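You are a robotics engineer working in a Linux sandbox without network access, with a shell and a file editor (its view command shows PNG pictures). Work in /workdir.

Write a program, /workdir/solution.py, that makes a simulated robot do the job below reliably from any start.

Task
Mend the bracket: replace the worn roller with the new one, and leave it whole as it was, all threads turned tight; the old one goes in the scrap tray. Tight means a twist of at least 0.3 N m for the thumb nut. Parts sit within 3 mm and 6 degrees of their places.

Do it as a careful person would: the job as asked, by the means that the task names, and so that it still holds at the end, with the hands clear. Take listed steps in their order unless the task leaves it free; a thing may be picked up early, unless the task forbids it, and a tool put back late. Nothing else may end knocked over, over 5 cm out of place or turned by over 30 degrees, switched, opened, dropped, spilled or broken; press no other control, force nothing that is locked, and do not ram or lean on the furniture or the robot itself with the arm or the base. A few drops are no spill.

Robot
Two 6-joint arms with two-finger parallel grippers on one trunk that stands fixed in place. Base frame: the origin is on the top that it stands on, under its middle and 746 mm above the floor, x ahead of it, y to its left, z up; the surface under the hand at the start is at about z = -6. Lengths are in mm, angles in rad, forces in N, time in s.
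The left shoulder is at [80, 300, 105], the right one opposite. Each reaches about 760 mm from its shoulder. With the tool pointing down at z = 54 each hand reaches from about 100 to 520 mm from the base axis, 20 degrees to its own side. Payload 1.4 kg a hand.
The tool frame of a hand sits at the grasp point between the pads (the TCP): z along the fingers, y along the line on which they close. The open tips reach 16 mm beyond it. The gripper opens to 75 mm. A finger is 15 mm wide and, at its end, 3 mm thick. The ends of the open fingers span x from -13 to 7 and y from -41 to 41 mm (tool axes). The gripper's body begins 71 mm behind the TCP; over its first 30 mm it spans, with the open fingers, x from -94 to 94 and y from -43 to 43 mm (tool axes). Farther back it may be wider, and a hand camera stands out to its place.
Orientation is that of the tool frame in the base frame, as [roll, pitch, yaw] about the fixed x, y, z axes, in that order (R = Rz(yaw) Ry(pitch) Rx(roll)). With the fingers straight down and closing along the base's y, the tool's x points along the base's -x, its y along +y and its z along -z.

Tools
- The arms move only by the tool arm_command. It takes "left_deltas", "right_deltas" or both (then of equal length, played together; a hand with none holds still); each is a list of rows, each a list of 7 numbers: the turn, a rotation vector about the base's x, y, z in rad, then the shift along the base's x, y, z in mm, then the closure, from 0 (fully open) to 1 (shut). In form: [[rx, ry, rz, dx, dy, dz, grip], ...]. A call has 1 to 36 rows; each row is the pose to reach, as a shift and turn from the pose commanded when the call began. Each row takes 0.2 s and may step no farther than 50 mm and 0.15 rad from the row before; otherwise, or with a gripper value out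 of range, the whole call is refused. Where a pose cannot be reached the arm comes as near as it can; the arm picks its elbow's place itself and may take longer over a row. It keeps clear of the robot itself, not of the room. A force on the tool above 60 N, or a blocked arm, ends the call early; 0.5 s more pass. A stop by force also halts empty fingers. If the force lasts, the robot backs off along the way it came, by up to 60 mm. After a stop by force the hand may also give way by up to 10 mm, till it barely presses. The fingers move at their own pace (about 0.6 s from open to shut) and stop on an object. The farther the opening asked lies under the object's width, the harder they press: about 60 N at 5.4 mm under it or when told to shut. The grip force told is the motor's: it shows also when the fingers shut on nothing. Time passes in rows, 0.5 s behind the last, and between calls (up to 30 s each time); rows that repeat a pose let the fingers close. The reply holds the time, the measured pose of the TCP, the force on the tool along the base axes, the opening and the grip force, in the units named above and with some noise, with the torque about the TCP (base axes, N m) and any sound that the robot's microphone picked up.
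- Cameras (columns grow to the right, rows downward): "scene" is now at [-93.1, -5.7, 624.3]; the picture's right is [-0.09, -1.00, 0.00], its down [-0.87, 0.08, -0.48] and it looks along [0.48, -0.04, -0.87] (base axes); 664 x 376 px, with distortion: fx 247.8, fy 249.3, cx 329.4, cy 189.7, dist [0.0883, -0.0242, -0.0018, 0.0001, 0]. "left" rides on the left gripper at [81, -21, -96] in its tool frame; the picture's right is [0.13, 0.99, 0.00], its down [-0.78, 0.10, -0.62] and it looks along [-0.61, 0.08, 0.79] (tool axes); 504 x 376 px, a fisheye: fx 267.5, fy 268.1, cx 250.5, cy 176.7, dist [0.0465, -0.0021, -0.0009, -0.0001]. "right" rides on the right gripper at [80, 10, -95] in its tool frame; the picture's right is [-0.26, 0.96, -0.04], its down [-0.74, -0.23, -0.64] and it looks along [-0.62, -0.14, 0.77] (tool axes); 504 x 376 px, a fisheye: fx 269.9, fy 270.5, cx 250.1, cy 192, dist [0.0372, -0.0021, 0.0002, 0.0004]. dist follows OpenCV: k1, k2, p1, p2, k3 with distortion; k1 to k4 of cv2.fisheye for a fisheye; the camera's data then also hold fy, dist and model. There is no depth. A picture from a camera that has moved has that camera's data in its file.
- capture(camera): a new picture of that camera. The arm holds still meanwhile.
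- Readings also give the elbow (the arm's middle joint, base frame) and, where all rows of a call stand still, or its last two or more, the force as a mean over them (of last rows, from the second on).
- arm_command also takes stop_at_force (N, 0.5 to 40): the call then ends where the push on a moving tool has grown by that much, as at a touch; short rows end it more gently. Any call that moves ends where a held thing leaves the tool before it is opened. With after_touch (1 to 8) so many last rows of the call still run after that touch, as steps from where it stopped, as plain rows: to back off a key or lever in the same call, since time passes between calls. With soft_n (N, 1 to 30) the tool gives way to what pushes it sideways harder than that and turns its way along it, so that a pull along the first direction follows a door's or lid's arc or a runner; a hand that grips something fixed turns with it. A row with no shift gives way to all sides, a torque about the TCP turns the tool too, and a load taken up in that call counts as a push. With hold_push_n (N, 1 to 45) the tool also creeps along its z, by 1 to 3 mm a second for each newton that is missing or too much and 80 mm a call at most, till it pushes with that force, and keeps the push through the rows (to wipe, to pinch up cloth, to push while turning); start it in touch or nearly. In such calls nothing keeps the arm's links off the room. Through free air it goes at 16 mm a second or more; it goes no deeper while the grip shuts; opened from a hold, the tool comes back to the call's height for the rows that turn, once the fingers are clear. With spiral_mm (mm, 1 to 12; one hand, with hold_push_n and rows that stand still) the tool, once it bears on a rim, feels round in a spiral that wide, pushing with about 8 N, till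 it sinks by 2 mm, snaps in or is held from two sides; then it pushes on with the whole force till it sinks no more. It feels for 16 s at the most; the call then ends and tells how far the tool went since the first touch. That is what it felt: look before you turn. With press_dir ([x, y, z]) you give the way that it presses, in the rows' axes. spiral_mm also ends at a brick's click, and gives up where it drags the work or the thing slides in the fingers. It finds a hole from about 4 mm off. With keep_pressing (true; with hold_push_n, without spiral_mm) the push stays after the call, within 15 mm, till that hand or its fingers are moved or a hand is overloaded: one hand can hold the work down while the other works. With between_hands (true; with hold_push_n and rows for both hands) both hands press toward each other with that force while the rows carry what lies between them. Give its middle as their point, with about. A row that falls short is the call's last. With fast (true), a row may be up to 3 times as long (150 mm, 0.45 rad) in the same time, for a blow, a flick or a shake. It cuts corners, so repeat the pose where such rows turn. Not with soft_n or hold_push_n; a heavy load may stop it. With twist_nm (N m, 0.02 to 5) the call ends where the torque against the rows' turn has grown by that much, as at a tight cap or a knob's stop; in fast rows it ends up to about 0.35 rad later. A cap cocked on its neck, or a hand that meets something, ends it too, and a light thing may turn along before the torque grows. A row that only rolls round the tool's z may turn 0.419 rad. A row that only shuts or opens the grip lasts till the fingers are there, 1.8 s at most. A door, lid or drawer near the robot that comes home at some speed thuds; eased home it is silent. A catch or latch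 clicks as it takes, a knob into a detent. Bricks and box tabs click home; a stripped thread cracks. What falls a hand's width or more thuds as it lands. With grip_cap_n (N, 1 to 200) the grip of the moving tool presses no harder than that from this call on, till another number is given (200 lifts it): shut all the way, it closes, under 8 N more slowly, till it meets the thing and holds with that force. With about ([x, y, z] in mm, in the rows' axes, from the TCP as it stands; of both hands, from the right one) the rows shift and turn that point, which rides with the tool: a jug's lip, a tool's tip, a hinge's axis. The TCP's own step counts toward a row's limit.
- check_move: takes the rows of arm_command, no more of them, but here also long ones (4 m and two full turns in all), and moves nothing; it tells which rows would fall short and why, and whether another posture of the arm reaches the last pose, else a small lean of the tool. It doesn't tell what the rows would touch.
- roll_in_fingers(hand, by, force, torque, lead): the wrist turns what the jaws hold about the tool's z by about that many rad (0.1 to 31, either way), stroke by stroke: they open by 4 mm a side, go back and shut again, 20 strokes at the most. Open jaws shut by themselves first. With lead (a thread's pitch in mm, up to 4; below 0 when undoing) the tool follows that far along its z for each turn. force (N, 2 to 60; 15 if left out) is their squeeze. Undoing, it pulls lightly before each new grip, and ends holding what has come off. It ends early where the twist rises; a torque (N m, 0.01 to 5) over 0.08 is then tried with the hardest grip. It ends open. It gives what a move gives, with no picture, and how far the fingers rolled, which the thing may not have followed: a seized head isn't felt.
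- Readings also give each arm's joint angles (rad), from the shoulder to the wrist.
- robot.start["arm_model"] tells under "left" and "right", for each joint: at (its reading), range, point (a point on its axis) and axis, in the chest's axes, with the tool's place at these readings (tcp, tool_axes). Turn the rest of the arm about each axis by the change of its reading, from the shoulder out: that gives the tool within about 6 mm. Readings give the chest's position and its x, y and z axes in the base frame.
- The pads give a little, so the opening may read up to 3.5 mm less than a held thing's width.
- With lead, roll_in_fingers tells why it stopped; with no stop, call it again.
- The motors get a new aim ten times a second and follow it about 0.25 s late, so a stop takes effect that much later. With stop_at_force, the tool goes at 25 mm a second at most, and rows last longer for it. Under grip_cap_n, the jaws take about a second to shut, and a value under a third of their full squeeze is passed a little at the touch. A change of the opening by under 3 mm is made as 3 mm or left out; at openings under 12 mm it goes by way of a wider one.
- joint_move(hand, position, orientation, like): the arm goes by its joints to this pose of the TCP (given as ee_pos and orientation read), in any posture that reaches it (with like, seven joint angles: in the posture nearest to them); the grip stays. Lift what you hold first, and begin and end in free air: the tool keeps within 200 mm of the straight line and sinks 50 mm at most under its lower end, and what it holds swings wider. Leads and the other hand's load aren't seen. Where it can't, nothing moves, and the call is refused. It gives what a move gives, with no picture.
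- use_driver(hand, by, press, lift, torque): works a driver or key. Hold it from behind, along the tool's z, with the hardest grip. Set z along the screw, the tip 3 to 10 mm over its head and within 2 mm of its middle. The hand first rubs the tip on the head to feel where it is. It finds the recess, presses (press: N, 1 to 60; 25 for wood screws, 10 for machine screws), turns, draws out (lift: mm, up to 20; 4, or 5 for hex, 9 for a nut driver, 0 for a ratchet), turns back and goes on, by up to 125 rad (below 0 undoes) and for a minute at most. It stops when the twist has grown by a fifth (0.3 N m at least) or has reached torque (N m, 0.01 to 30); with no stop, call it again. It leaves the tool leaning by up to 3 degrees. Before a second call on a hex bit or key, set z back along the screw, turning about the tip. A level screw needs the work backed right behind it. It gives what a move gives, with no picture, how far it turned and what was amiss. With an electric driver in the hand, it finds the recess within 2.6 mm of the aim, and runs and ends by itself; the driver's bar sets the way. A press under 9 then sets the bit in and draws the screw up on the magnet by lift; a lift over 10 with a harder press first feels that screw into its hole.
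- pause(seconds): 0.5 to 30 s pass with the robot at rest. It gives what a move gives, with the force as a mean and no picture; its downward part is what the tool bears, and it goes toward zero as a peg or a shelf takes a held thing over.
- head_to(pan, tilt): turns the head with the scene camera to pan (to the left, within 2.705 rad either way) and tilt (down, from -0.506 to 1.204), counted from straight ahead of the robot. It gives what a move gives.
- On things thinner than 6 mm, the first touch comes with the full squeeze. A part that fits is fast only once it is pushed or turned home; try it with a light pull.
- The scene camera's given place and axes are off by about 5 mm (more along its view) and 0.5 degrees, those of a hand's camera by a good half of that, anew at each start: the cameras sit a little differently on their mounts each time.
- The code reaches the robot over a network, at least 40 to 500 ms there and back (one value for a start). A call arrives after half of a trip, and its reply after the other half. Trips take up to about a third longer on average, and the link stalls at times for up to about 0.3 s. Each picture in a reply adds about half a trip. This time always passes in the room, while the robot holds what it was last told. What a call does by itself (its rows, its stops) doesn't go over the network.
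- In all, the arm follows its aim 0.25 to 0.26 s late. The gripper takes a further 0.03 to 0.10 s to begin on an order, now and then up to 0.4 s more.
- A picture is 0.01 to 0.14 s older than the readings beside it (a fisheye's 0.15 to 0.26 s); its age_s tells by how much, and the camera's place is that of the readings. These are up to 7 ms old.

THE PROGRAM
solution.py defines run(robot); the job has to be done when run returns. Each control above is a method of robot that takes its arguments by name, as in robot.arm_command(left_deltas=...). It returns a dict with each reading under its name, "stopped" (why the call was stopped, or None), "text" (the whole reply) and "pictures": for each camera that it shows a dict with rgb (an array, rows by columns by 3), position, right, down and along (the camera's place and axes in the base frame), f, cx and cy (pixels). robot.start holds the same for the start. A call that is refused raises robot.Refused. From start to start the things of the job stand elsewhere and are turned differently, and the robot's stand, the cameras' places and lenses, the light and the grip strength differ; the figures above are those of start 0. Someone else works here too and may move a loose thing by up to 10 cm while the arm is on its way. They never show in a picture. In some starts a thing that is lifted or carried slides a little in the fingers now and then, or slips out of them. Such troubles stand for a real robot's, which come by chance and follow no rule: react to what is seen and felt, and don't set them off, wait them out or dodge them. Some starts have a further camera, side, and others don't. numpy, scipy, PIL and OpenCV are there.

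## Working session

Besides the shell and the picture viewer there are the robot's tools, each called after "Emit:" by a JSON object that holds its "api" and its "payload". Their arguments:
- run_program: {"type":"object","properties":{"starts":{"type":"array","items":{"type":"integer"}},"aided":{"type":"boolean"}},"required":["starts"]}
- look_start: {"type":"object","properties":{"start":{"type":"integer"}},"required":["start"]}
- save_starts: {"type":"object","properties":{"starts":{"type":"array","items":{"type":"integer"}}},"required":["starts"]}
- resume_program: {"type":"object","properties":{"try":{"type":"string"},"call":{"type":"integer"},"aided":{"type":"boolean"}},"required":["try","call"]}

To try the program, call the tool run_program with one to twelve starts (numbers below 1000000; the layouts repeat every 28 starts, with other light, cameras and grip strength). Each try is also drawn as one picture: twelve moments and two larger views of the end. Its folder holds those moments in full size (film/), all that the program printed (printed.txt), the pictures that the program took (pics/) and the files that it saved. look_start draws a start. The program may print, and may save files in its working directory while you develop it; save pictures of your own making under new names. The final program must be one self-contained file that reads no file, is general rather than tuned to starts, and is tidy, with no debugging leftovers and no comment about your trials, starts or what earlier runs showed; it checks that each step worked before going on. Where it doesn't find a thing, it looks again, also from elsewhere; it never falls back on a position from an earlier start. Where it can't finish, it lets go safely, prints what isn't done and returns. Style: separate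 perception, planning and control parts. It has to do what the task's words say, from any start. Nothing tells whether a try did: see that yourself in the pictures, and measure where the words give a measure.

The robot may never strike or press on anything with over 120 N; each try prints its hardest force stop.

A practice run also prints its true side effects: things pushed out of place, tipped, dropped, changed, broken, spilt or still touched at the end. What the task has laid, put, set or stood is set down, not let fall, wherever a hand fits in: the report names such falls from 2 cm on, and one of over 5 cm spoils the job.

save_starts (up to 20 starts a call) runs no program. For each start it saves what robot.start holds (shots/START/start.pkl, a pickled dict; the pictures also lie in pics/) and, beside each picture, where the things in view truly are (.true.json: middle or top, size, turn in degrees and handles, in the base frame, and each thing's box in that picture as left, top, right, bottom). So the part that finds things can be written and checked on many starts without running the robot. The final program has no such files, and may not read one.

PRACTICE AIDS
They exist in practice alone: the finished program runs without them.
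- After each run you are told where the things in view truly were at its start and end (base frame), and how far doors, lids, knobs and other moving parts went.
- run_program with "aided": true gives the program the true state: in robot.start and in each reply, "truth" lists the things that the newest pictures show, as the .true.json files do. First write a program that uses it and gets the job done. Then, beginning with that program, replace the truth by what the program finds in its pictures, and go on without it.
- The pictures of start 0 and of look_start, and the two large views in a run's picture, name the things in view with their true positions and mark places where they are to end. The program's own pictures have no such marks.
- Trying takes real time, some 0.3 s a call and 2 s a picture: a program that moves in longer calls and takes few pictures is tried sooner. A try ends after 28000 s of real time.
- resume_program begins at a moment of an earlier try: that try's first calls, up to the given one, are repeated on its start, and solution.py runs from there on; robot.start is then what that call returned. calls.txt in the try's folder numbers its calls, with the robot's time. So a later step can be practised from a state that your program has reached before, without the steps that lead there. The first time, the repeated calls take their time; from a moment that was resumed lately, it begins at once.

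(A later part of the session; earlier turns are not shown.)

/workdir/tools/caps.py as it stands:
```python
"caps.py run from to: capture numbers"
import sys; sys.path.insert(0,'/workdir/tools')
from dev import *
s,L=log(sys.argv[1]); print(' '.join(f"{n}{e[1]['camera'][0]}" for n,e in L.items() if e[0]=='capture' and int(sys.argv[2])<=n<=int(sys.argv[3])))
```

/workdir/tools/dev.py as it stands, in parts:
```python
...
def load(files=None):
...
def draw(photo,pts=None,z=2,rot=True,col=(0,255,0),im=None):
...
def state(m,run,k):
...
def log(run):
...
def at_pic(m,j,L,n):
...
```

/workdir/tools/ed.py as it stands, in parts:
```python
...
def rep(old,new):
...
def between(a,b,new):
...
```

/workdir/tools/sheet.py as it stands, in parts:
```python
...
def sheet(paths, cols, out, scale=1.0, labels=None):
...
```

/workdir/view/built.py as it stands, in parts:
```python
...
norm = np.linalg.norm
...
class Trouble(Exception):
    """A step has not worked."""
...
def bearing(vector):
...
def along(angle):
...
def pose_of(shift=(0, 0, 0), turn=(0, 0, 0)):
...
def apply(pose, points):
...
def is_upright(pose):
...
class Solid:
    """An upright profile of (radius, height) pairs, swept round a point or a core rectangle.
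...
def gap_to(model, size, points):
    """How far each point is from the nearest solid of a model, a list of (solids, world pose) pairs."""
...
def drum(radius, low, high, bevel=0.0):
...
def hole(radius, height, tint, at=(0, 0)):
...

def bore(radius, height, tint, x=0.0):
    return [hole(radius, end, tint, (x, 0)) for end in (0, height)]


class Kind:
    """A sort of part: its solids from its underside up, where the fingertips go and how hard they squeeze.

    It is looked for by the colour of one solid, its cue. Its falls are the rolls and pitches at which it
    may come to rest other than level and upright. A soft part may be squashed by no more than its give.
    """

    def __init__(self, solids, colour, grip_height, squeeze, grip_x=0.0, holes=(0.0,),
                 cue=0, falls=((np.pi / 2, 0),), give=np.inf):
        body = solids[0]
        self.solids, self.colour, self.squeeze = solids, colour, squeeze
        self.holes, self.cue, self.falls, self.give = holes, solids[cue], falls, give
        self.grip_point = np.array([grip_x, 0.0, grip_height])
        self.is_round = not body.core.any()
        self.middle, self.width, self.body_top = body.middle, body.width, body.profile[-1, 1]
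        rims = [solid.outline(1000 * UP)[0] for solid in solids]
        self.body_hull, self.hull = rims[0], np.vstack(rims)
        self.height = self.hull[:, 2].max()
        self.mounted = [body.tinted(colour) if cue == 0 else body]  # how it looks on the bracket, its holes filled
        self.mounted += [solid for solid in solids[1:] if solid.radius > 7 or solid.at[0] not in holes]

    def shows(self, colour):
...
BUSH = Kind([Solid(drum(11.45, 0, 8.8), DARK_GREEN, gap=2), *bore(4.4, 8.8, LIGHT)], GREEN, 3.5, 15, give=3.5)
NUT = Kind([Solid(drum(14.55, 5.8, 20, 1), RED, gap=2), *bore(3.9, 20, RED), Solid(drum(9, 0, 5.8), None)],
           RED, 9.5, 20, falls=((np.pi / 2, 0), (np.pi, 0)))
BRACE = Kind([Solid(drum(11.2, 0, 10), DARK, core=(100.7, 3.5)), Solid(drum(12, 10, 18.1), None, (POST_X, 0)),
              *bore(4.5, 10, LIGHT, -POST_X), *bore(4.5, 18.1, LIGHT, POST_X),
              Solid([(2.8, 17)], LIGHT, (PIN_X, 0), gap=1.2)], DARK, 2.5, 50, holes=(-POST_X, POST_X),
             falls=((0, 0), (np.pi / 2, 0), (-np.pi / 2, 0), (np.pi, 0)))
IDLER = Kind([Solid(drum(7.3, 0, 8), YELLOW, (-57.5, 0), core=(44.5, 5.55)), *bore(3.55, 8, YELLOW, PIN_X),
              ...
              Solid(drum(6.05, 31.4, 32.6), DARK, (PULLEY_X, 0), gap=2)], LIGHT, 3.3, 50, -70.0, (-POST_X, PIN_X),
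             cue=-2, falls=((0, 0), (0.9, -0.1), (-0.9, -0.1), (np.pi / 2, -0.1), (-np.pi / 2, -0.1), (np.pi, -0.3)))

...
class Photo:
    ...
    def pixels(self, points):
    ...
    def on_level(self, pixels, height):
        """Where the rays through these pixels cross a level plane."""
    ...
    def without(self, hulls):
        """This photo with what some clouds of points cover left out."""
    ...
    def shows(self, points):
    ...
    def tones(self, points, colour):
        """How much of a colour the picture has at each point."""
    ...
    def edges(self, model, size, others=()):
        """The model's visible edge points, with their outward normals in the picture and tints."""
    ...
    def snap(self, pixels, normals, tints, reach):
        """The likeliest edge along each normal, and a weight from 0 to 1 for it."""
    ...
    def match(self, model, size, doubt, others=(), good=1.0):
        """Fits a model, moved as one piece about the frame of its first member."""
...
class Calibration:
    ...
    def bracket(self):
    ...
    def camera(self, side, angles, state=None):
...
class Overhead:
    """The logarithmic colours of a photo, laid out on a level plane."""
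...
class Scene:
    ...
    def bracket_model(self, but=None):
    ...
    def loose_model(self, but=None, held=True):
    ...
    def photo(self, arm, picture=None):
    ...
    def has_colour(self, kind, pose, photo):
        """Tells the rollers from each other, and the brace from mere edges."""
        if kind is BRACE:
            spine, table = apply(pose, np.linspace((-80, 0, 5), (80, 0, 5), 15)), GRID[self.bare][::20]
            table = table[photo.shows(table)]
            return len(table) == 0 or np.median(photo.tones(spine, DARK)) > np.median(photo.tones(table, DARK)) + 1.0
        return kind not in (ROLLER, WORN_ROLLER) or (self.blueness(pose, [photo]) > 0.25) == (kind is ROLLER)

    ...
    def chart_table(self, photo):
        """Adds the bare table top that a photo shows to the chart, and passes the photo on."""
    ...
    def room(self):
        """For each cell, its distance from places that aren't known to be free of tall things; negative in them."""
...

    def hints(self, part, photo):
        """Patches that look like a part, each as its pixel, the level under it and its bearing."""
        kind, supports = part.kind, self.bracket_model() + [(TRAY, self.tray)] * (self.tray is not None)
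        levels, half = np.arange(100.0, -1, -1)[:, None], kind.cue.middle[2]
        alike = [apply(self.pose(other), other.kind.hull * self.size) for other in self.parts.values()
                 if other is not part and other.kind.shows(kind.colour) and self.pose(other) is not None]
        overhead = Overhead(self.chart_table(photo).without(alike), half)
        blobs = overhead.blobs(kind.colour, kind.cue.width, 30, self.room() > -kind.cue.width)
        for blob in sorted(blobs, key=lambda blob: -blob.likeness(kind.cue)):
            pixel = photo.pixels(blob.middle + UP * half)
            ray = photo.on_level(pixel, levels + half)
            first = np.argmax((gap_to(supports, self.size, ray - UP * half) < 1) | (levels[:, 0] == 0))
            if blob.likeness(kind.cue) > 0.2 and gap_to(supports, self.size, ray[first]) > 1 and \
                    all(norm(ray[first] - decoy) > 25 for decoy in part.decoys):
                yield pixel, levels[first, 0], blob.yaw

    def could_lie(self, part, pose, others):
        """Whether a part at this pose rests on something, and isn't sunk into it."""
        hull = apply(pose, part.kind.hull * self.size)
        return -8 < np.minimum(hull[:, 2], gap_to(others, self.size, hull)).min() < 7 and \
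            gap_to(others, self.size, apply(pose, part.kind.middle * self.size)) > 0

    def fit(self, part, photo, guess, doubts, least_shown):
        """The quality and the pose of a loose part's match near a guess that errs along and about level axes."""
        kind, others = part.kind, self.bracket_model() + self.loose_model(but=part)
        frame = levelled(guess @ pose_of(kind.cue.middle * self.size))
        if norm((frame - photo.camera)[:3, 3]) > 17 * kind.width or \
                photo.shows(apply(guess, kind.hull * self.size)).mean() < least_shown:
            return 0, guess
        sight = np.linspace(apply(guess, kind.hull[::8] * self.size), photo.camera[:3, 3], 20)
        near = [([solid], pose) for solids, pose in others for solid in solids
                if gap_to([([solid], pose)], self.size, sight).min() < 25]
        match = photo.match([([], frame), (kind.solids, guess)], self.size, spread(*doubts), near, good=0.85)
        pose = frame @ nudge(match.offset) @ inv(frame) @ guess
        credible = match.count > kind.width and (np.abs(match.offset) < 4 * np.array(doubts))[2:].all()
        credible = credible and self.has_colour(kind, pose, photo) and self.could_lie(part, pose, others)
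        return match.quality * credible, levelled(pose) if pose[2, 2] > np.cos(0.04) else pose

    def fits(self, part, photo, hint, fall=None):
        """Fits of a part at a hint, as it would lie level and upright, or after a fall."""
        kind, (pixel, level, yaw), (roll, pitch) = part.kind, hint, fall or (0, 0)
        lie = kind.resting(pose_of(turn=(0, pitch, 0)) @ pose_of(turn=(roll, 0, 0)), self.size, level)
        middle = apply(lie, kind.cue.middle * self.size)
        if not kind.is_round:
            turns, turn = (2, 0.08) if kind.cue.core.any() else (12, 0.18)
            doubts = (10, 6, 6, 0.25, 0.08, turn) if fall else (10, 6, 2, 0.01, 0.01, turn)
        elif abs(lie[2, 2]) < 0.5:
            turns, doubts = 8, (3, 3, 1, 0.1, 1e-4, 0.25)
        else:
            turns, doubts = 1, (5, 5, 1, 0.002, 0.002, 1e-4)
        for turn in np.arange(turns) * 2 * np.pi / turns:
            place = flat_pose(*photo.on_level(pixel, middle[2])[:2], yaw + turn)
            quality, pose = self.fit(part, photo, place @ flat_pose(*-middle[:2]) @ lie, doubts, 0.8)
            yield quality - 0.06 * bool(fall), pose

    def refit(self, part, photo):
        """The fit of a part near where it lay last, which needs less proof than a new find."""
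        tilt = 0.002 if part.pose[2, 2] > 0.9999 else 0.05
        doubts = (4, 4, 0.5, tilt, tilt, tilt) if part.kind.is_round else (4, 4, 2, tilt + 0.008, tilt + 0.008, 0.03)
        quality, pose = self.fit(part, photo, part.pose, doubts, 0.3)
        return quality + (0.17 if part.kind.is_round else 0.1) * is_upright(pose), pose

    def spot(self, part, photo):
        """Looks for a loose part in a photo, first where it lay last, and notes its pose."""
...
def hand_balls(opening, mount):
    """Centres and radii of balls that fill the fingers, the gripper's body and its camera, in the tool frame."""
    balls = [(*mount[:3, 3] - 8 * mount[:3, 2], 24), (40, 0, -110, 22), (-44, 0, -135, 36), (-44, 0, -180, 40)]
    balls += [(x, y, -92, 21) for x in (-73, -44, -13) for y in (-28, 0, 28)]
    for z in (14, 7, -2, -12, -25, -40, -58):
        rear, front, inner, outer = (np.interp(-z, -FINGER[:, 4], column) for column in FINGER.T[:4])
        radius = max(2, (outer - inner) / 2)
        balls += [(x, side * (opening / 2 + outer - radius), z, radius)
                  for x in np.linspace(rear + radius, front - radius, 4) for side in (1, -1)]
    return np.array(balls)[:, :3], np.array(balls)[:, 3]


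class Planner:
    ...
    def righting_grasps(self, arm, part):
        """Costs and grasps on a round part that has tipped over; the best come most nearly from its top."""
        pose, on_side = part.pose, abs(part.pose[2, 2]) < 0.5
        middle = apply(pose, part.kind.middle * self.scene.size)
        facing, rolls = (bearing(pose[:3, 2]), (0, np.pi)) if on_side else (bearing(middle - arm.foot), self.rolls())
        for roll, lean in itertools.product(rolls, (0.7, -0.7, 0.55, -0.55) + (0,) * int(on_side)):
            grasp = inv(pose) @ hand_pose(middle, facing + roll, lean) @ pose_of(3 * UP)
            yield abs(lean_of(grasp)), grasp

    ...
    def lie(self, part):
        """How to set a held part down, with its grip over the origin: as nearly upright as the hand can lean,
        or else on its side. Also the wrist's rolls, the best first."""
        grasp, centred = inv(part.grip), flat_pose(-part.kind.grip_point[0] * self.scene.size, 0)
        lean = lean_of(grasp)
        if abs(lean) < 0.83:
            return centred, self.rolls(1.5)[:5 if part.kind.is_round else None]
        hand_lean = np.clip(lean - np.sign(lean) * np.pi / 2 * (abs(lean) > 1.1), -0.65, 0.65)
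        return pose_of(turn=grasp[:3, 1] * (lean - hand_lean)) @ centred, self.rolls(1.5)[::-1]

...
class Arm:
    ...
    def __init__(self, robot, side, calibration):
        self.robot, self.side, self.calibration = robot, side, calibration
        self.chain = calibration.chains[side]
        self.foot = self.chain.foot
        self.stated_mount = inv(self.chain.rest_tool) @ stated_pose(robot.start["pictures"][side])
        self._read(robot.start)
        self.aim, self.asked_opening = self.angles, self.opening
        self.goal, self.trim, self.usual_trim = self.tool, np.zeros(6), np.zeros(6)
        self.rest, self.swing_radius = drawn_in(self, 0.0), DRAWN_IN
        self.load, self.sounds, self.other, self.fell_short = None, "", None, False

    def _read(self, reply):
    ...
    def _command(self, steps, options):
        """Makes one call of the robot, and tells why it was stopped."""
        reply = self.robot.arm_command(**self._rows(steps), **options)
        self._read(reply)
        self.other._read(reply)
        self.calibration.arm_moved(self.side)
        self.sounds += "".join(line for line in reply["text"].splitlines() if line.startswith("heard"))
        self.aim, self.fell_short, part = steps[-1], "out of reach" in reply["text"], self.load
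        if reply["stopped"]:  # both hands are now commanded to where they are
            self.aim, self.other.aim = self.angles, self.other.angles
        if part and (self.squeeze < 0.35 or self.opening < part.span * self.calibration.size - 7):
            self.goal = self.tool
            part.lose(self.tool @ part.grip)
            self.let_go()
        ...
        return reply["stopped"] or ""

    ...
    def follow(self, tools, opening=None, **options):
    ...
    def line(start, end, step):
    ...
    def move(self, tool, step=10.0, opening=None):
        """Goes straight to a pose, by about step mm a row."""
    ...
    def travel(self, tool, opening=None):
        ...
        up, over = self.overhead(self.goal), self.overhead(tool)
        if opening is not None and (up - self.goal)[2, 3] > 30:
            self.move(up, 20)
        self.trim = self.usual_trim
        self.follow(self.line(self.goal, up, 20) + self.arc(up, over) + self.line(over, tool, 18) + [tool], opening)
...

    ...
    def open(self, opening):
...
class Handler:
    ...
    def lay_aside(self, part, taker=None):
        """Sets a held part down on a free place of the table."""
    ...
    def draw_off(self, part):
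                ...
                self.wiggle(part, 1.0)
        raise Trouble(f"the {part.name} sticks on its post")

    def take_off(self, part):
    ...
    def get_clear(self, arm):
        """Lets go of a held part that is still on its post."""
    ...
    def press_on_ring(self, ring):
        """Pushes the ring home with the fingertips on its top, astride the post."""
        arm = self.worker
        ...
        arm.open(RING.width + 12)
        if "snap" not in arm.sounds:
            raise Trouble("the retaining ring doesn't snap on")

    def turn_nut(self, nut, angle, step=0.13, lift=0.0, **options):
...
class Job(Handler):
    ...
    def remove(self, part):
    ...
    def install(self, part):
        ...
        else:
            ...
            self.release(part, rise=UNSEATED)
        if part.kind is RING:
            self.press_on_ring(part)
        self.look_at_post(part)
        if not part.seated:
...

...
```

View /workdir/view/a.png

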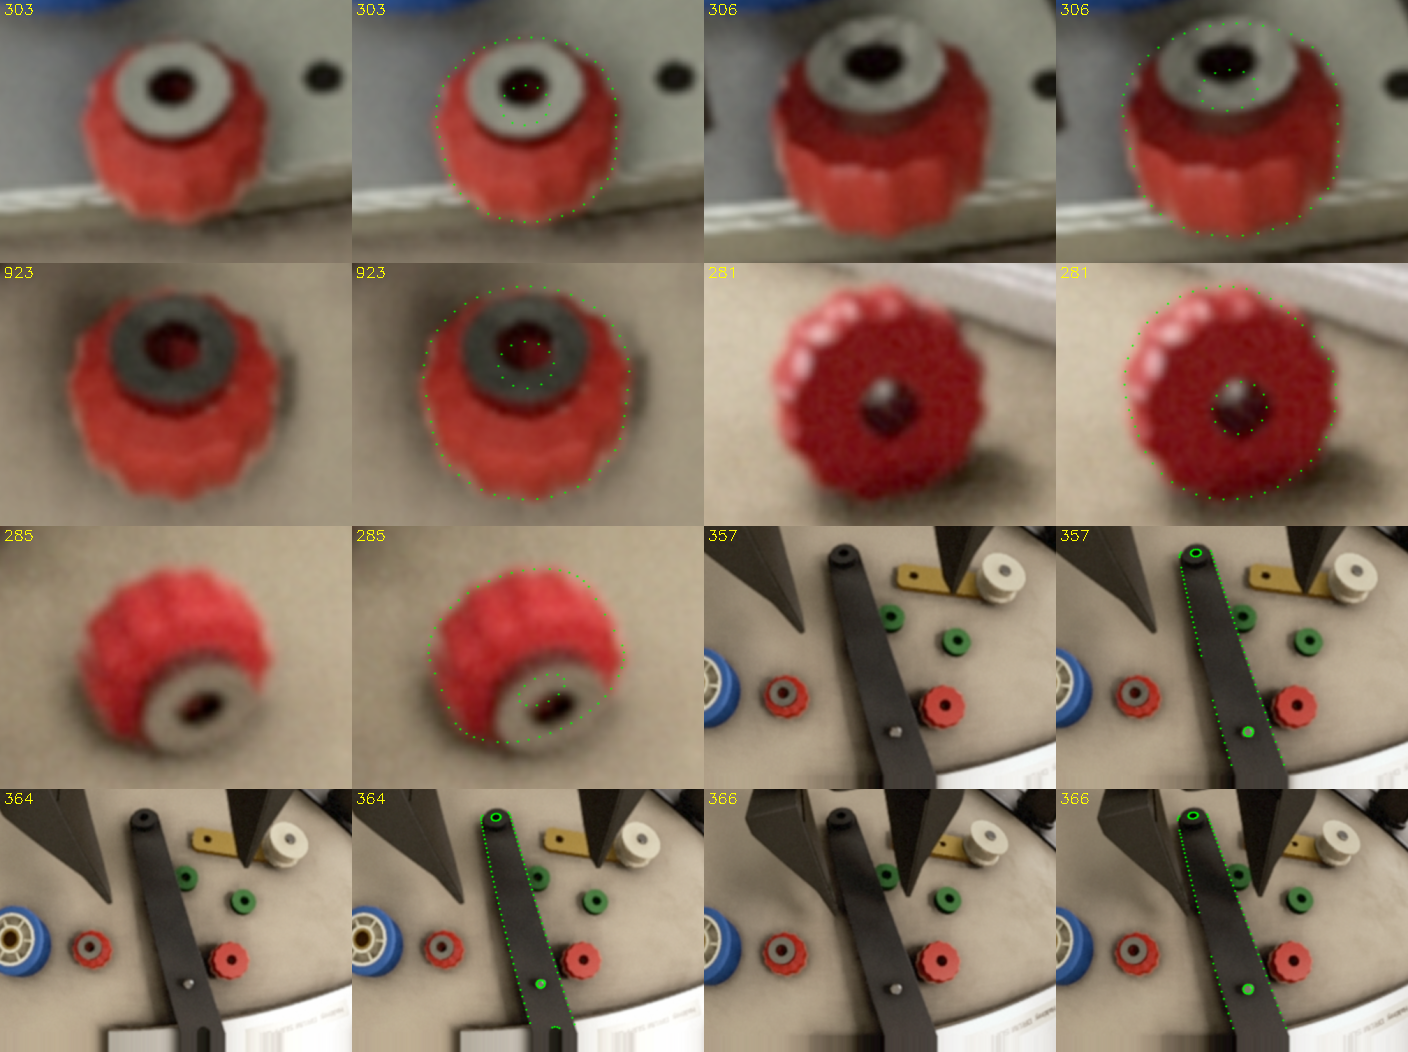

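```bash
cd /workdir; cp -r src /tmp/src_023; python - <<'E'
import sys; sys.path.insert(0,'tools')
from ed import *
# re-sync after stops
rep('''        self.load, self.sounds, self.other, self.fell_short = None, "", None, False
''','''        self.load, self.sounds, self.other = None, "", None
        self.fell_short = self.aim_is_unsure = False
''')
rep('''        if reply["stopped"]:  # both hands are now commanded to where they are
            self.aim, self.other.aim = self.angles, self.other.angles
''','''        if reply["stopped"]:  # both hands are now commanded to where they were, still under load, at the stop
            for arm in (self, self.other):
                arm.aim, arm.aim_is_unsure = arm.angles, True
''')
rep('''        if opening is not None and (up - self.goal)[2, 3] > 30:
            self.move(up, 20)
''','''        if self.aim_is_unsure:  # in free air the hand rests where it is commanded
            self.follow(self.line(self.goal, up, 20) + [up])
            self.aim, self.usual_trim, self.aim_is_unsure = self.angles, np.zeros(6), False
        elif opening is not None and (up - self.goal)[2, 3] > 30:
            self.move(up, 20)
''')
rep('''            self.goal = self.tool
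            raise Trouble(f"something is in''','''            self.goal, self.aim_is_unsure = self.tool, True
            raise Trouble(f"something is in''')
rep('''    for z in (14, 7, -2,''','''    balls += [(x, y, -80, 9) for x in np.linspace(-86, -2, 7) for y in np.linspace(-42, 42, 7)]
    for z in (14, 7, -2,''')
rep('''NUT = Kind([Solid(drum(14.55, 5.8, 20, 1), RED, gap=2), *bore(3.9, 20, RED), Solid(drum(9, 0, 5.8), None)],
           RED, 9.5, 20, falls=((np.pi / 2, 0), (np.pi, 0)))''','''NUT = Kind([Solid(drum(14.55, 5.8, 20, 1), RED, gap=2), hole(3.9, 0, LIGHT), hole(3.9, 20, RED),
            Solid(drum(9.3, 0, 5.8), EITHER)], RED, 9.5, 20, falls=((np.pi / 2, 0), (np.pi, 0), (0, 0)))''')
rep('''cue=0, falls=((np.pi / 2, 0),), give''','''cue=0, falls=((np.pi / 2, 0), (0, 0)), give''')
rep('''        """Tells the rollers from each other, and the brace from mere edges."""
''','''        """Tells the rollers from each other, a nut's red top from its steel foot, and the brace from mere edges."""
        if kind is NUT:
            eye = apply(inv(pose), photo.camera[:3, 3])
            face = np.array([along(angle) * 6.6 + UP * NUT.height * (eye[2] > 0) for angle in range(12)])
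            is_red = np.median(photo.tones(apply(pose, face * self.size), RED)) > 0.5
            return abs(eye[2]) < 0.4 * norm(eye) or is_red == (eye[2] > 0)
''')
rep('''        """Whether a part at this pose rests on something, and isn't sunk into it."""
        hull = apply(pose, part.kind.hull * self.size)
        return -8 < np.minimum(hull[:, 2], gap_to(others, self.size, hull)).min() < 7 and \\
            gap_to(others, self.size, apply(pose, part.kind.middle * self.size)) > 0
''','''        """Whether a part at this pose rests on something, and isn't sunk into the table or the bracket."""
        hull = apply(pose, part.kind.hull * self.size)
        return -8 < np.minimum(hull[:, 2], gap_to(others, self.size, hull)).min() < 7 and \\
            gap_to(self.bracket_model(), self.size, apply(pose, part.kind.middle * self.size)) > 0
''')
rep('''        else:
            turns, doubts = 1, (5, 5, 1, 0.002, 0.002, 1e-4)
''','''        else:
            turns, doubts = 1, (5, 5, 5, 0.25, 0.25, 1e-4) if fall == (0, 0) else (5, 5, 1, 0.002, 0.002, 1e-4)
''')
E
echo "Arm.aim_is_unsure=False" >> tools/rec.py
python tools/caps.py 023_start67 293 306; python tools/t_disc.py 023_start67:{300,306,918,923}:nutB:1 023_start57:{248,251,281,285,292}:nutB:1 023_start59:{565,571}:new:9 023_start59:357:brace:5 2>&1 | tail -12
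```

```text
297r 300r 303r 306r
023_start57:248:nutB:1 1 [[0.32, 0.73]] [ 277.78 -240.7    11.72] None
023_start57:251:nutB:1 1 [[0.52, 0.68]] None None
023_start57:281:nutB:1 3 [[0.35, 0.71], [0.84, 0.8], [0.35, 0.73]] [ 323.76 -291.53    1.56] None
023_start57:285:nutB:1 1 [[0.45, 0.79]] [ 276.83 -224.71   11.04] None
023_start57:292:nutB:1 3 [[0.36, 0.65], [0.0, -0.06], [0.22, 0.38]] None None
023_start59:565:new:9 1 [[0.94, 0.88]] [ 330.51 -301.78    0.21] [ 445.26 -404.43    0.52]
023_start59:571:new:9 1 [[0.94, 0.89]] [ 330.04 -301.92    0.4 ] [ 445.26 -404.43    0.52]
Traceback (most recent call last):
  File "/workdir/tools/t_disc.py", line 11, in <module>
    ph=at_pic(m,j,L,n); part=[p for p in sc.parts.values() if name.rstrip('AB') in p.name and (p.post==(95 if name[-1]=='B' else -95) if name[-1] in 'AB' else not p.seated)][0]; was=part.pose; part.pose=part.rise=None
                             ~~~~~~~~~~~~~~~~~~~~~~~~~~~~~~~~~~~~~~~~~~~~~~~~~~~~~~~~~~~~~~~~~~~~~~~~~~~~~~~~~~~~~~~~~~~~~~~~~~~~~~~~~~~~~~~~~~~~~~~~~~~~~~~~~~~~~~~~~~~~~~~~^^^
IndexError: list index out of range
```

View /workdir/view/a.png

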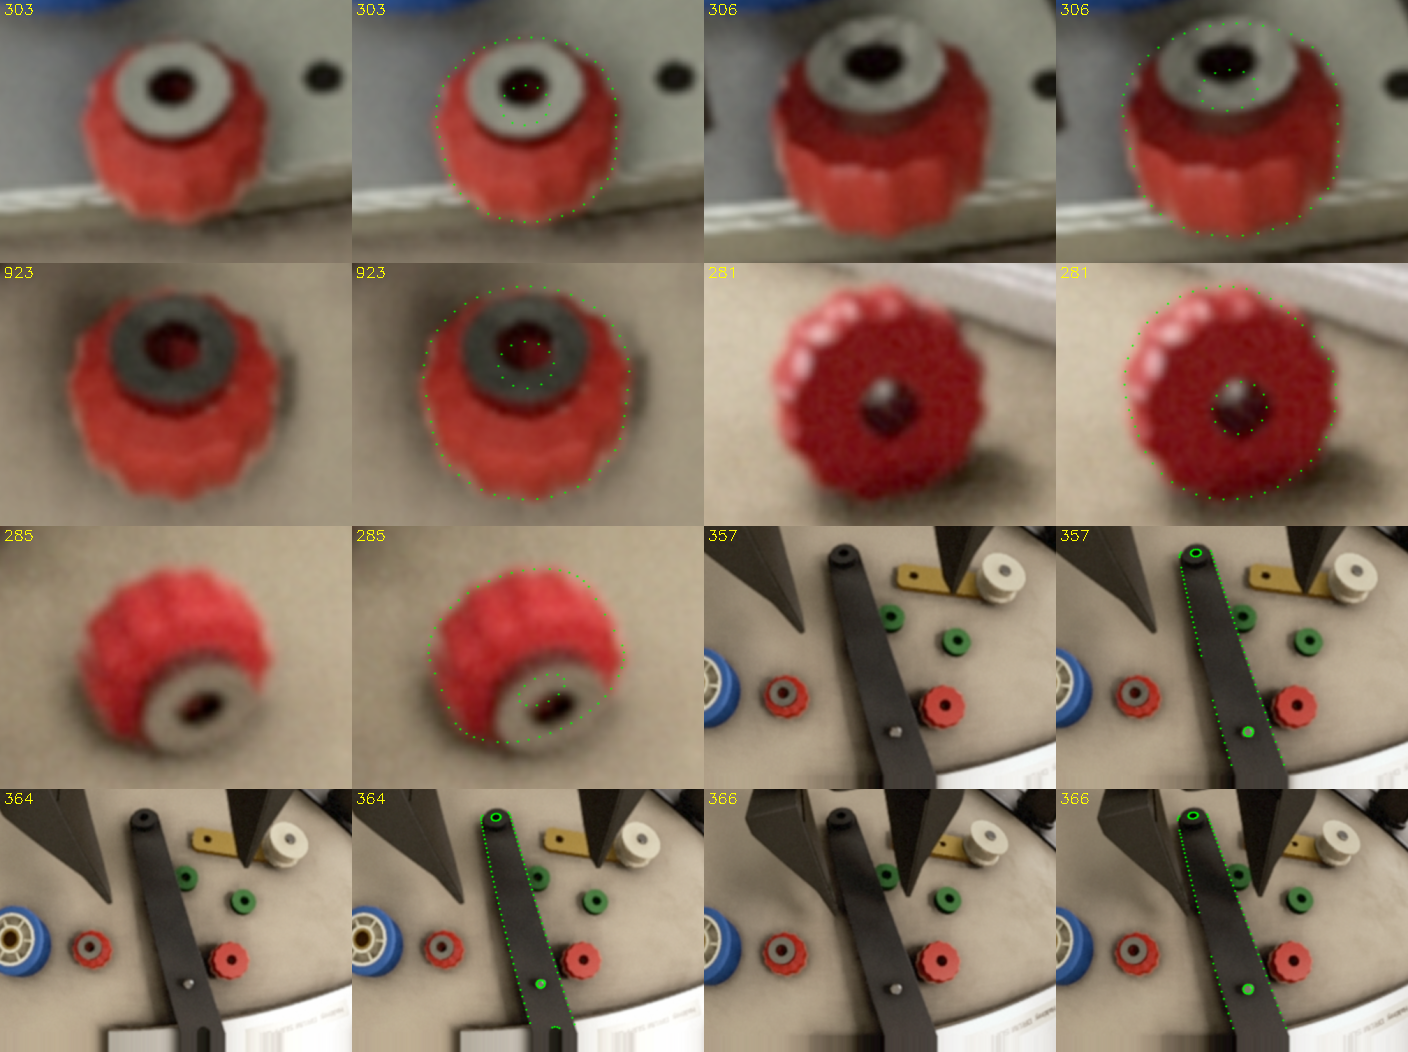

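```bash
cd /workdir; cat > tools/t_fit.py <<'E'
"t_fit.py run:n:name[A|B]:step ... zoomed best fit at the hints"
import sys,os,time,re; sys.path.insert(0,'/workdir/tools')
from dev import *
m=load(); from built import *
ims=[];cache={};labels=[]
if os.path.exists('/workdir/view/a.png'): os.remove('/workdir/view/a.png')
for a in sys.argv[1:]:
    run,n,name,k=a.split(':'); n=int(n); run=run if '_' in run else os.environ.get('B','023')+'_start'+run
    if run not in cache: cache[run]=log(run)
    s,L=cache[run]; j=state(m,run,int(k)); sc=j.scene
    ph=at_pic(m,j,L,n); part=[p for p in sc.parts.values() if name.rstrip('AB') in p.name and (p.post==95)==(name[-1]=='B')][0]; part.pose=part.rise=None
    t=time.time(); H=list(sc.hints(part,ph)); F=[(q,p,fall,i) for i,h in enumerate(H[:4]) for fall in (None,*part.kind.falls) for q,p in sc.fits(part,ph,h,fall)]
    ok=sc.spot(part,ph)
    if not F: print(a,'no hints'); continue
    q,pose,fall,i=max(F,key=score_of); pose=part.pose if ok else pose
    print(a,len(H),'hint',i,[round(float(max(f[0] for f in F if f[2]==fl and f[3]==i)),2) for fl in (None,*part.kind.falls)],ok,pose[:3,3],pose[:3,2],round(time.time()-t,1))
    pts=ph.edges([(part.kind.solids,pose)],sc.size)[0]
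    if not len(pts): continue
    u=ph.pixels(pts); c=(u.min(0)+u.max(0))/2; z=float(np.clip(210/(np.ptp(u,axis=0).max()+1),0.7,8)); ph.rgb=255*(ph.rgb/255)**0.7
    ims.append(cv2.rotate(cv2.getRectSubPix(draw(ph,pts,z=z,rot=False),(280,280),tuple(map(float,c*z))),cv2.ROTATE_180)); labels.append(a)
sheet(ims,5,'/workdir/view/a.png',1.0,labels)
E
python tools/t_fit.py 67:{300,303,306,918,923}:nutB:1 57:{248,251,254,257,259,275,279,281,285,292}:nutB:1 2>&1 | tail -16
```

```text
67:300:nutB:1 1 hint 0 [0.0, 0.55, 0.92, 0.81] True [ 372.84 -216.35   33.78] [ 0.  0. -1.] 2.2
67:303:nutB:1 3 hint 0 [0.0, 0.57, 0.81, 0.74] True [ 372.11 -215.07   33.38] [-0.  0. -1.] 6.2
67:306:nutB:1 2 hint 0 [0.0, 0.46, 0.72, 0.42] False [ 372.55 -214.22   33.13] [-0.  0. -1.] 2.5
67:918:nutB:1 1 hint 0 [0.0, 0.54, 0.88, 0.78] True [ 301.62 -308.12   18.69] [ 0.  0. -1.] 2.2
67:923:nutB:1 1 hint 0 [0.0, 0.46, 0.73, 0.71] True [ 300.71 -307.91   19.17] [-0. -0. -1.] 2.5
57:248:nutB:1 1 hint 0 [0.32, 0.73, -0.06, -0.06] True [ 277.78 -240.7    11.72] [0.09 0.98 0.16] 2.4
57:251:nutB:1 1 hint 0 [0.52, 0.68, -0.06, 0.46] False [ 277.64 -240.91   11.69] [0.18 0.98 0.09] 2.3
57:254:nutB:1 1 hint 0 [0.0, 0.89, -0.06, -0.06] True [ 281.4  -217.92   13.55] [-0.18 -0.98 -0.  ] 1.3
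57:257:nutB:1 1 hint 0 [0.41, 0.77, -0.06, 0.39] True [ 276.9  -241.29   12.92] [ 0.14  0.99 -0.02] 2.3
57:259:nutB:1 1 hint 0 [0.43, 0.8, -0.06, 0.55] True [ 275.36 -242.33   12.9 ] [ 0.15  0.99 -0.01] 2.2
57:275:nutB:1 2 hint 0 [0.24, 0.81, -0.06, 0.27] True [ 277.64 -222.06   14.14] [ 0.23 -0.97 -0.01] 2.2
57:279:nutB:1 4 hint 0 [0.53, 0.89, -0.06, 0.61] True [ 277.08 -218.8    14.12] [ 0.26 -0.97 -0.03] 7.2
57:281:nutB:1 3 hint 1 [0.84, 0.17, -0.06, 0.8] True [ 323.76 -291.53    1.56] [0. 0. 1.] 5.6
57:285:nutB:1 1 hint 0 [0.45, 0.79, -0.06, 0.5] True [ 276.83 -224.71   11.04] [ 0.26 -0.96  0.09] 2.3
57:292:nutB:1 3 hint 0 [0.36, 0.65, -0.06, -0.06] False [ 278.08 -221.18   13.71] [ 0.27 -0.96  0.01] 4.2
```

View /workdir/view/a.png

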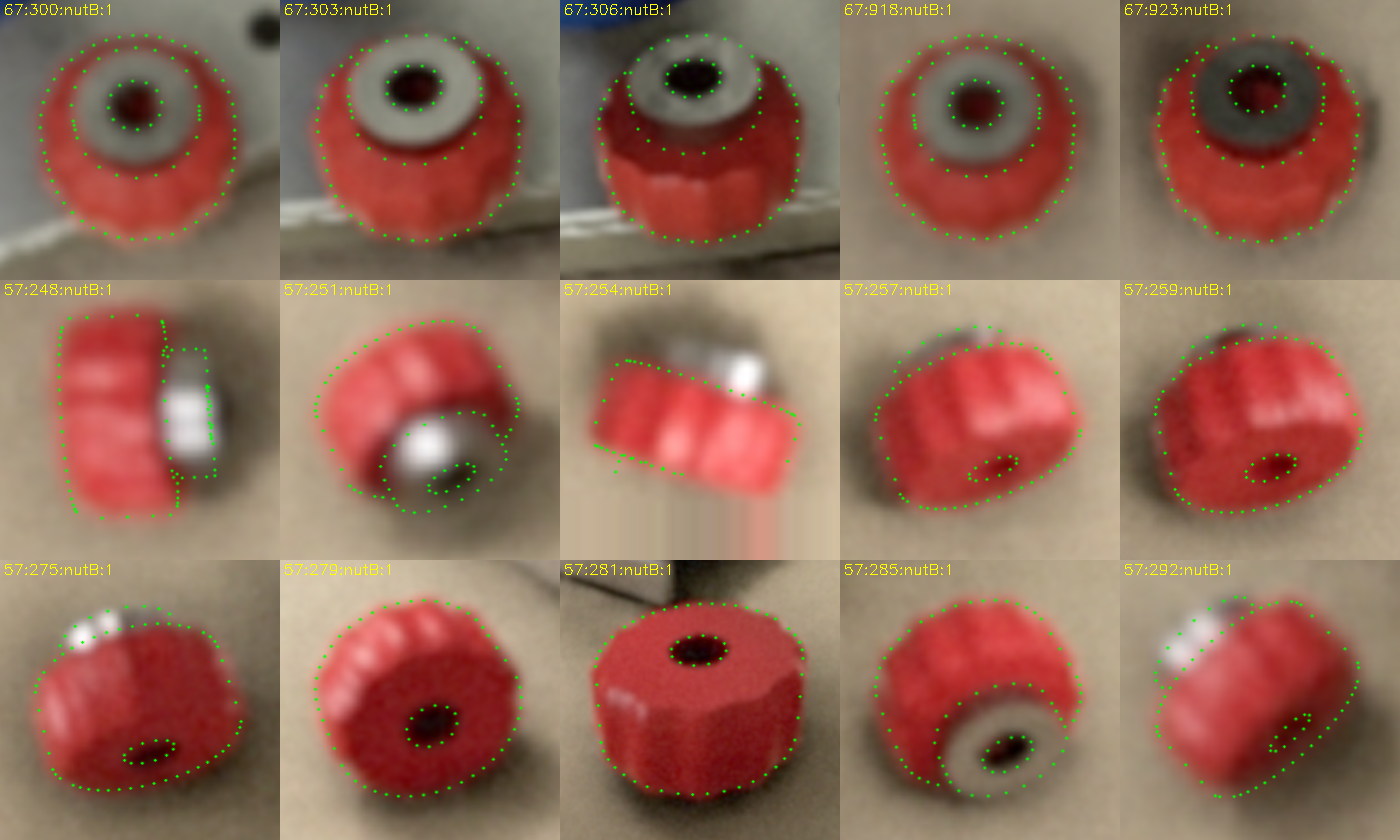

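```bash
cd /workdir; python - <<'E'
import sys; sys.path.insert(0,'tools')
from ed import *
rep('''            is_red = np.median(photo.tones(apply(pose, face * self.size), RED)) > 0.5
            return abs(eye[2]) < 0.4 * norm(eye) or is_red == (eye[2] > 0)
''','''            is_red = photo.tones(apply(pose, face * self.size), RED) > 0.5
            return abs(eye[2]) < 0.4 * norm(eye) or np.mean(is_red == (eye[2] > 0)) > 0.7
''')
rep('''and isn't sunk into the table or the bracket."""
        hull = apply(pose, part.kind.hull * self.size)
''','''and isn't sunk into the table, the bracket or its twin."""
        hull = apply(pose, part.kind.hull * self.size)
        taken = self.bracket_model() + [other for other in others if other[0] is part.kind.solids]
''')
rep("gap_to(self.bracket_model(), self.size, apply(pose, part.kind.middle * self.size)) > 0","gap_to(taken, self.size, apply(pose, part.kind.middle * self.size)) > 0")
rep('''        return match.quality * credible, levelled''','''        quality = match.quality + 0.08 * (kind is NUT)  # its knurls stray from a round outline
        return quality * credible, levelled''')
rep('''            yield quality - 0.06 * bool(fall), pose
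''','''            yield quality - 0.06 * bool(fall) - 0.08 * (kind.is_round and fall == PROPPED), pose
''')
rep("(5, 5, 5, 0.25, 0.25, 1e-4) if fall == (0, 0) else","(5, 5, 5, 0.25, 0.25, 1e-4) if fall == PROPPED else")
rep('''        return quality + (0.17 if part.kind.is_round else 0.1) * is_upright(pose), pose''',
'''        return quality + (0.17 if part.kind.is_round and is_upright(pose) else 0.1 if is_upright(pose) else 0.05), pose''')
rep('''def bore(radius''','''# Rolls and pitches at which a part may come to rest other than level and upright.
PROPPED, ON_SIDE, ON_OTHER_SIDE, UPSIDE_DOWN = (0, 0), (np.pi / 2, 0), (-np.pi / 2, 0), (np.pi, 0)


def bore(radius''')
rep('''It is looked for by the colour of one solid, its cue. Its falls are the rolls and pitches at which it
    may come to rest other than level and upright. A soft part may be squashed by no more than its give.''',
'''It is looked for by the colour of one solid, its cue. Its falls are the ways in which it may lie
    after one. A soft part may be squashed by no more than its give.''')
rep("falls=((np.pi / 2, 0), (0, 0)), give","falls=(PROPPED, ON_SIDE), give")
rep("falls=((np.pi / 2, 0), (np.pi, 0), (0, 0)))","falls=(PROPPED, ON_SIDE, UPSIDE_DOWN))")
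rep("falls=((0, 0), (np.pi / 2, 0), (-np.pi / 2, 0), (np.pi, 0)))","falls=(PROPPED, ON_SIDE, ON_OTHER_SIDE, UPSIDE_DOWN))")
rep("cue=-2, falls=((0, 0), (0.9","cue=-2, falls=(PROPPED, (0.9")
between('''    def hints(self, part, photo):''','''    def could_lie(''','''    def hints(self, part, photo):
        """Patches that look like a part, each as its pixel, the level under it and its bearing."""
        kind, supports = part.kind, self.bracket_model() + [(TRAY, self.tray)] * (self.tray is not None)
        levels, half = np.arange(100.0, -1, -1)[:, None], kind.cue.middle[2]
        alike = [apply(self.pose(other), other.kind.hull * self.size) for other in self.parts.values()
                 if other is not part and other.kind.shows(kind.colour) and self.pose(other) is not None]
        overhead = Overhead(self.chart_table(photo).without(alike), half)
        cues = [(kind.cue, kind.colour, self.room() > -kind.cue.width)]
        if kind is SPACER:  # against the bright plate only its bore stands out
            cues.append((kind.solids[-1], DARK, gap_to(supports[:1], self.size, GRID) == 0))
        blobs = [(blob.likeness(solid), blob) for solid, colour, where in cues
                 for blob in overhead.blobs(colour, solid.width, 30, where)]
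        for likeness, blob in sorted(blobs, key=score_of, reverse=True):
            pixel = photo.pixels(blob.middle + UP * half)
            ray = photo.on_level(pixel, levels + half)
            first = np.argmax((gap_to(supports, self.size, ray - UP * half) < 1) | (levels[:, 0] == 0))
            if likeness > 0.2 and gap_to(supports, self.size, ray[first]) > 1 and \\
                    all(norm(ray[first] - decoy) > 25 for decoy in part.decoys):
                yield pixel, levels[first, 0], blob.yaw

''')
# turning the ring over
rep('''        hand_lean = np.clip(lean - np.sign(lean) * np.pi / 2 * (abs(lean) > 1.1), -0.65, 0.65)
''','''        tilt, most = (np.pi / 2, 0.6 + part.kind.width / 200) if abs(lean) > 1.1 else (0.0, 0.65)
        hand_lean = np.clip(lean - np.sign(lean) * tilt, -most, most)
''')
rep('''        middle = apply(pose, part.kind.middle * self.scene.size)
''','''        middle = apply(pose, part.kind.middle * self.scene.size)
        middle[2] = max(middle[2], apply(pose, part.kind.hull * self.scene.size)[:, 2].min() + 7)
''')
rep('''        raise Trouble(f"the {part.name} sticks on its post")''','''        self.get_clear(arm)
        raise Trouble(f"the {part.name} sticks on its post")''')
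rep('''        """Pushes the ring home with the fingertips on its top, astride the post."""''','''        """Pushes the ring home with the fingertips on its top, astride the post. Tells whether it snaps on."""''')
rep('''        if "snap" not in arm.sounds:
            raise Trouble("the retaining ring doesn't snap on")
''','''        return "snap" in arm.sounds
''')
rep('''        if part.kind is RING:
            self.press_on_ring(part)
''','''        if part.kind is RING and not self.press_on_ring(part):
            self.take_off(part)  # its faces look alike, but it only snaps on one way up
            self.lay_aside(part)
            part.pose = part.pose @ pose_of(UP * RING.height * self.scene.size, (np.pi, 0, 0))
            raise Trouble("the retaining ring doesn't snap on this way up")
''')
E
python tools/t_fit.py 67:{306,923}:nutB:1 57:{251,281,292}:nutB:1 62:{329,332,335,338}:spacer:6 59:{357,366}:brace:5 68:{412,415,418,425}:bushB:3 2>&1 | tail -16
```

```text
67:306:nutB:1 2 hint 0 [0.0, -0.14, 0.54, 0.8] True [ 372.55 -214.22   33.13] [-0.  0. -1.] 2.4
67:923:nutB:1 1 hint 0 [0.0, -0.14, 0.54, 0.81] True [ 300.71 -307.91   19.17] [-0. -0. -1.] 2.4
57:251:nutB:1 1 hint 0 [0.0, 0.46, 0.76, -0.06] True [ 277.64 -240.91   11.69] [0.18 0.98 0.09] 2.5
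57:281:nutB:1 3 hint 2 [0.43, 0.57, 0.81, 0.35] True [ 276.57 -219.     15.16] [ 0.25 -0.97 -0.  ] 5.6
57:292:nutB:1 3 hint 0 [0.44, -0.14, 0.73, -0.06] True [ 278.08 -221.18   13.71] [ 0.27 -0.96  0.01] 4.1
62:329:spacer:6 11 hint 0 [0.98, 0.86, 0.54] True [186.75 -61.31  14.39] [0. 0. 1.] 3.6
62:332:spacer:6 9 hint 3 [0.33, 0.3, 0.54] False [117.53 -26.25  25.54] [ 0.68  0.73 -0.  ] 5.0
62:335:spacer:6 8 hint 1 [0.95, 0.8, 0.55] True [185.97 -60.21  13.82] [0. 0. 1.] 3.5
62:338:spacer:6 6 hint 0 [1.0, 0.86, 0.51] True [187.47 -61.55  14.65] [0. 0. 1.] 3.8
59:357:brace:5 6 hint 2 [0.57, 0.66, -0.06, 0.34, 0.57] False [ 337.47 -348.12   17.49] [-0.06 -0.13  0.99] 13.6
59:366:brace:5 5 hint 2 [0.5, 0.55, -0.06, -0.06, 0.42] False [ 334.66 -349.87   10.6 ] [ 0.03 -0.12  0.99] 13.6
68:412:bushB:3 no hints
68:415:bushB:3 no hints
68:418:bushB:3 1 hint 0 [0.0, -0.14, -0.06] False [128.6 -13.9   0. ] [0. 0. 1.] 0.5
68:425:bushB:3 1 hint 0 [0.41, -0.14, 0.6] False [134.44 -25.02  10.25] [ 0.16 -0.99 -0.02] 1.8
```

View /workdir/view/a.png

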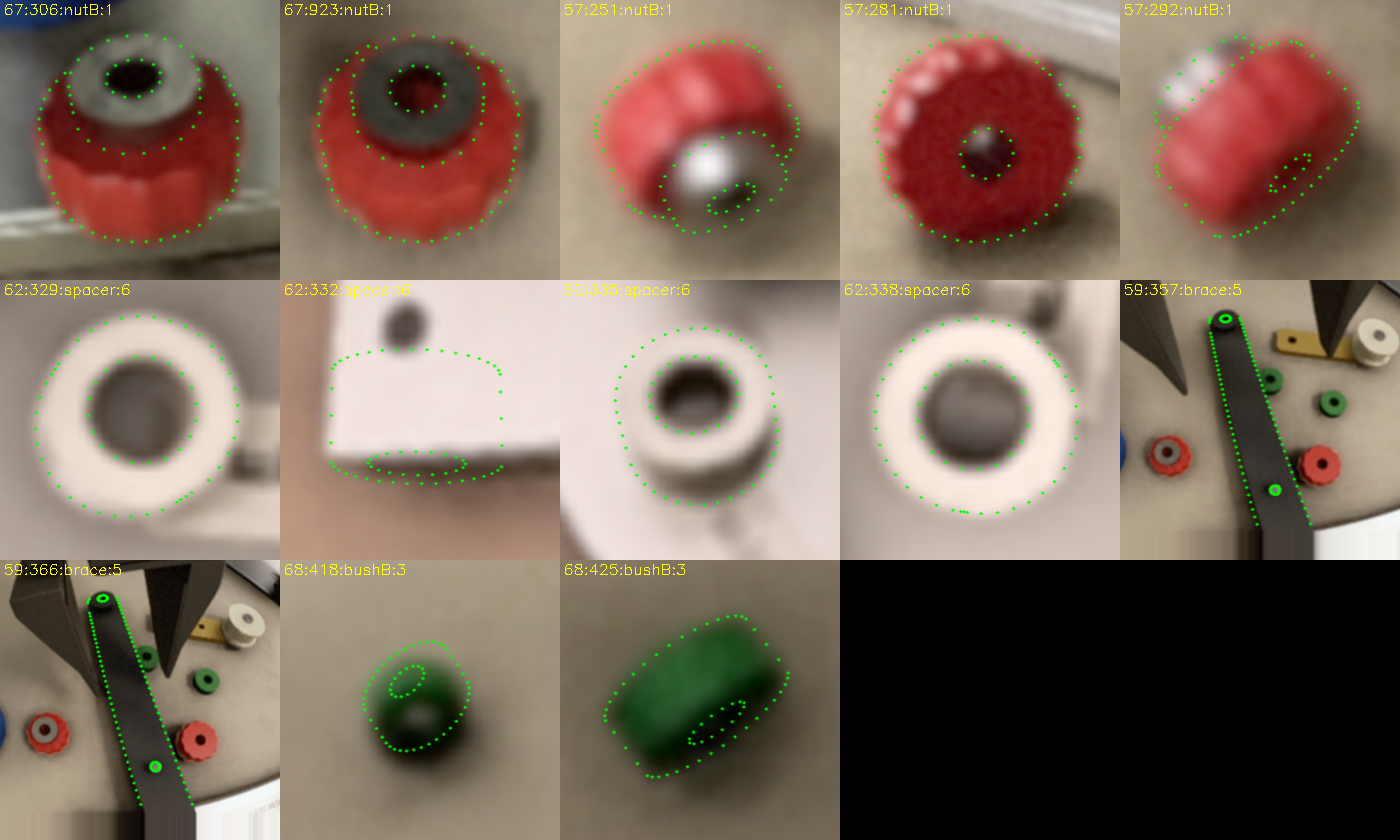

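```bash
cd /workdir; cat > /tmp/t.py <<'E'
import sys; sys.path.insert(0,'/workdir/tools')
from dev import *
m=load(); from built import *
s,L=log('023_start59'); V=pickle.load(open('runs/023_start59/views.pkl','rb')); ims=[]
for n in (354,357,366):
    j=state(m,'023_start59',5); sc=j.scene; ph=at_pic(m,j,L,n); part=sc.parts[BRACE,0]; part.rise=None
    v=[v for v in V if v['n']==(364 if n==354 else n)][0]; part.pose=v['pose']; q,pose=sc.refit(part,ph); print(q,pose[:3,3],pose[:3,2])
    pts,nor,tints=ph.edges([(BRACE.solids,pose)],sc.size,sc.loose_model(but=part)); u=ph.pixels(pts); f,tr=ph.snap(u,nor,tints,2); ok=(norm(f-u,axis=1)<1)*np.sqrt(tr)
    ph.rgb=255*(ph.rgb/255)**0.5
    im=draw(ph,pts[ok>0.8],z=4,rot=False); im=draw(ph,pts[(ok<=0.8)&(ok>0)],z=4,rot=False,col=(0,255,255),im=im); im=draw(ph,pts[ok==0],z=4,rot=False,col=(0,0,255),im=im)
    c=(u.min(0)+u.max(0))/2; ims.append(cv2.rotate(cv2.getRectSubPix(im,(480,1100),tuple(map(float,c*4))),cv2.ROTATE_180))
sheet(ims,3,'/workdir/view/a.png',0.9,['']*3)
E
python /tmp/t.py; grep -h -B1 "spot axle brace True" runs/022_*/trace.txt | grep refit | sed -E 's/.*q=([0-9.]+).*/\1/' | tr '\n' ' '
```

```text
1.0498243762162123 [ 333.62 -350.63   10.3 ] [ 0.04 -0.13  0.99]
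0.8131086222108804 [ 337.43 -348.29   17.65] [-0.06 -0.13  0.99]
0.7265039485395571 [ 337.99 -349.35   17.89] [-0.08 -0.13  0.99]
0.84 0.92 0.84 0.96 0.99 0.95 0.98 0.99 0.97 0.90 0.93 0.79 0.98 0.98 0.95 0.93 0.98 0.97 0.89 0.82 0.90 0.82 0.77 0.87 0.79 0.87 0.87 0.85 0.88 0.78 0.83 0.85 0.94 0.93 0.93 0.95 0.94 0.99 
```

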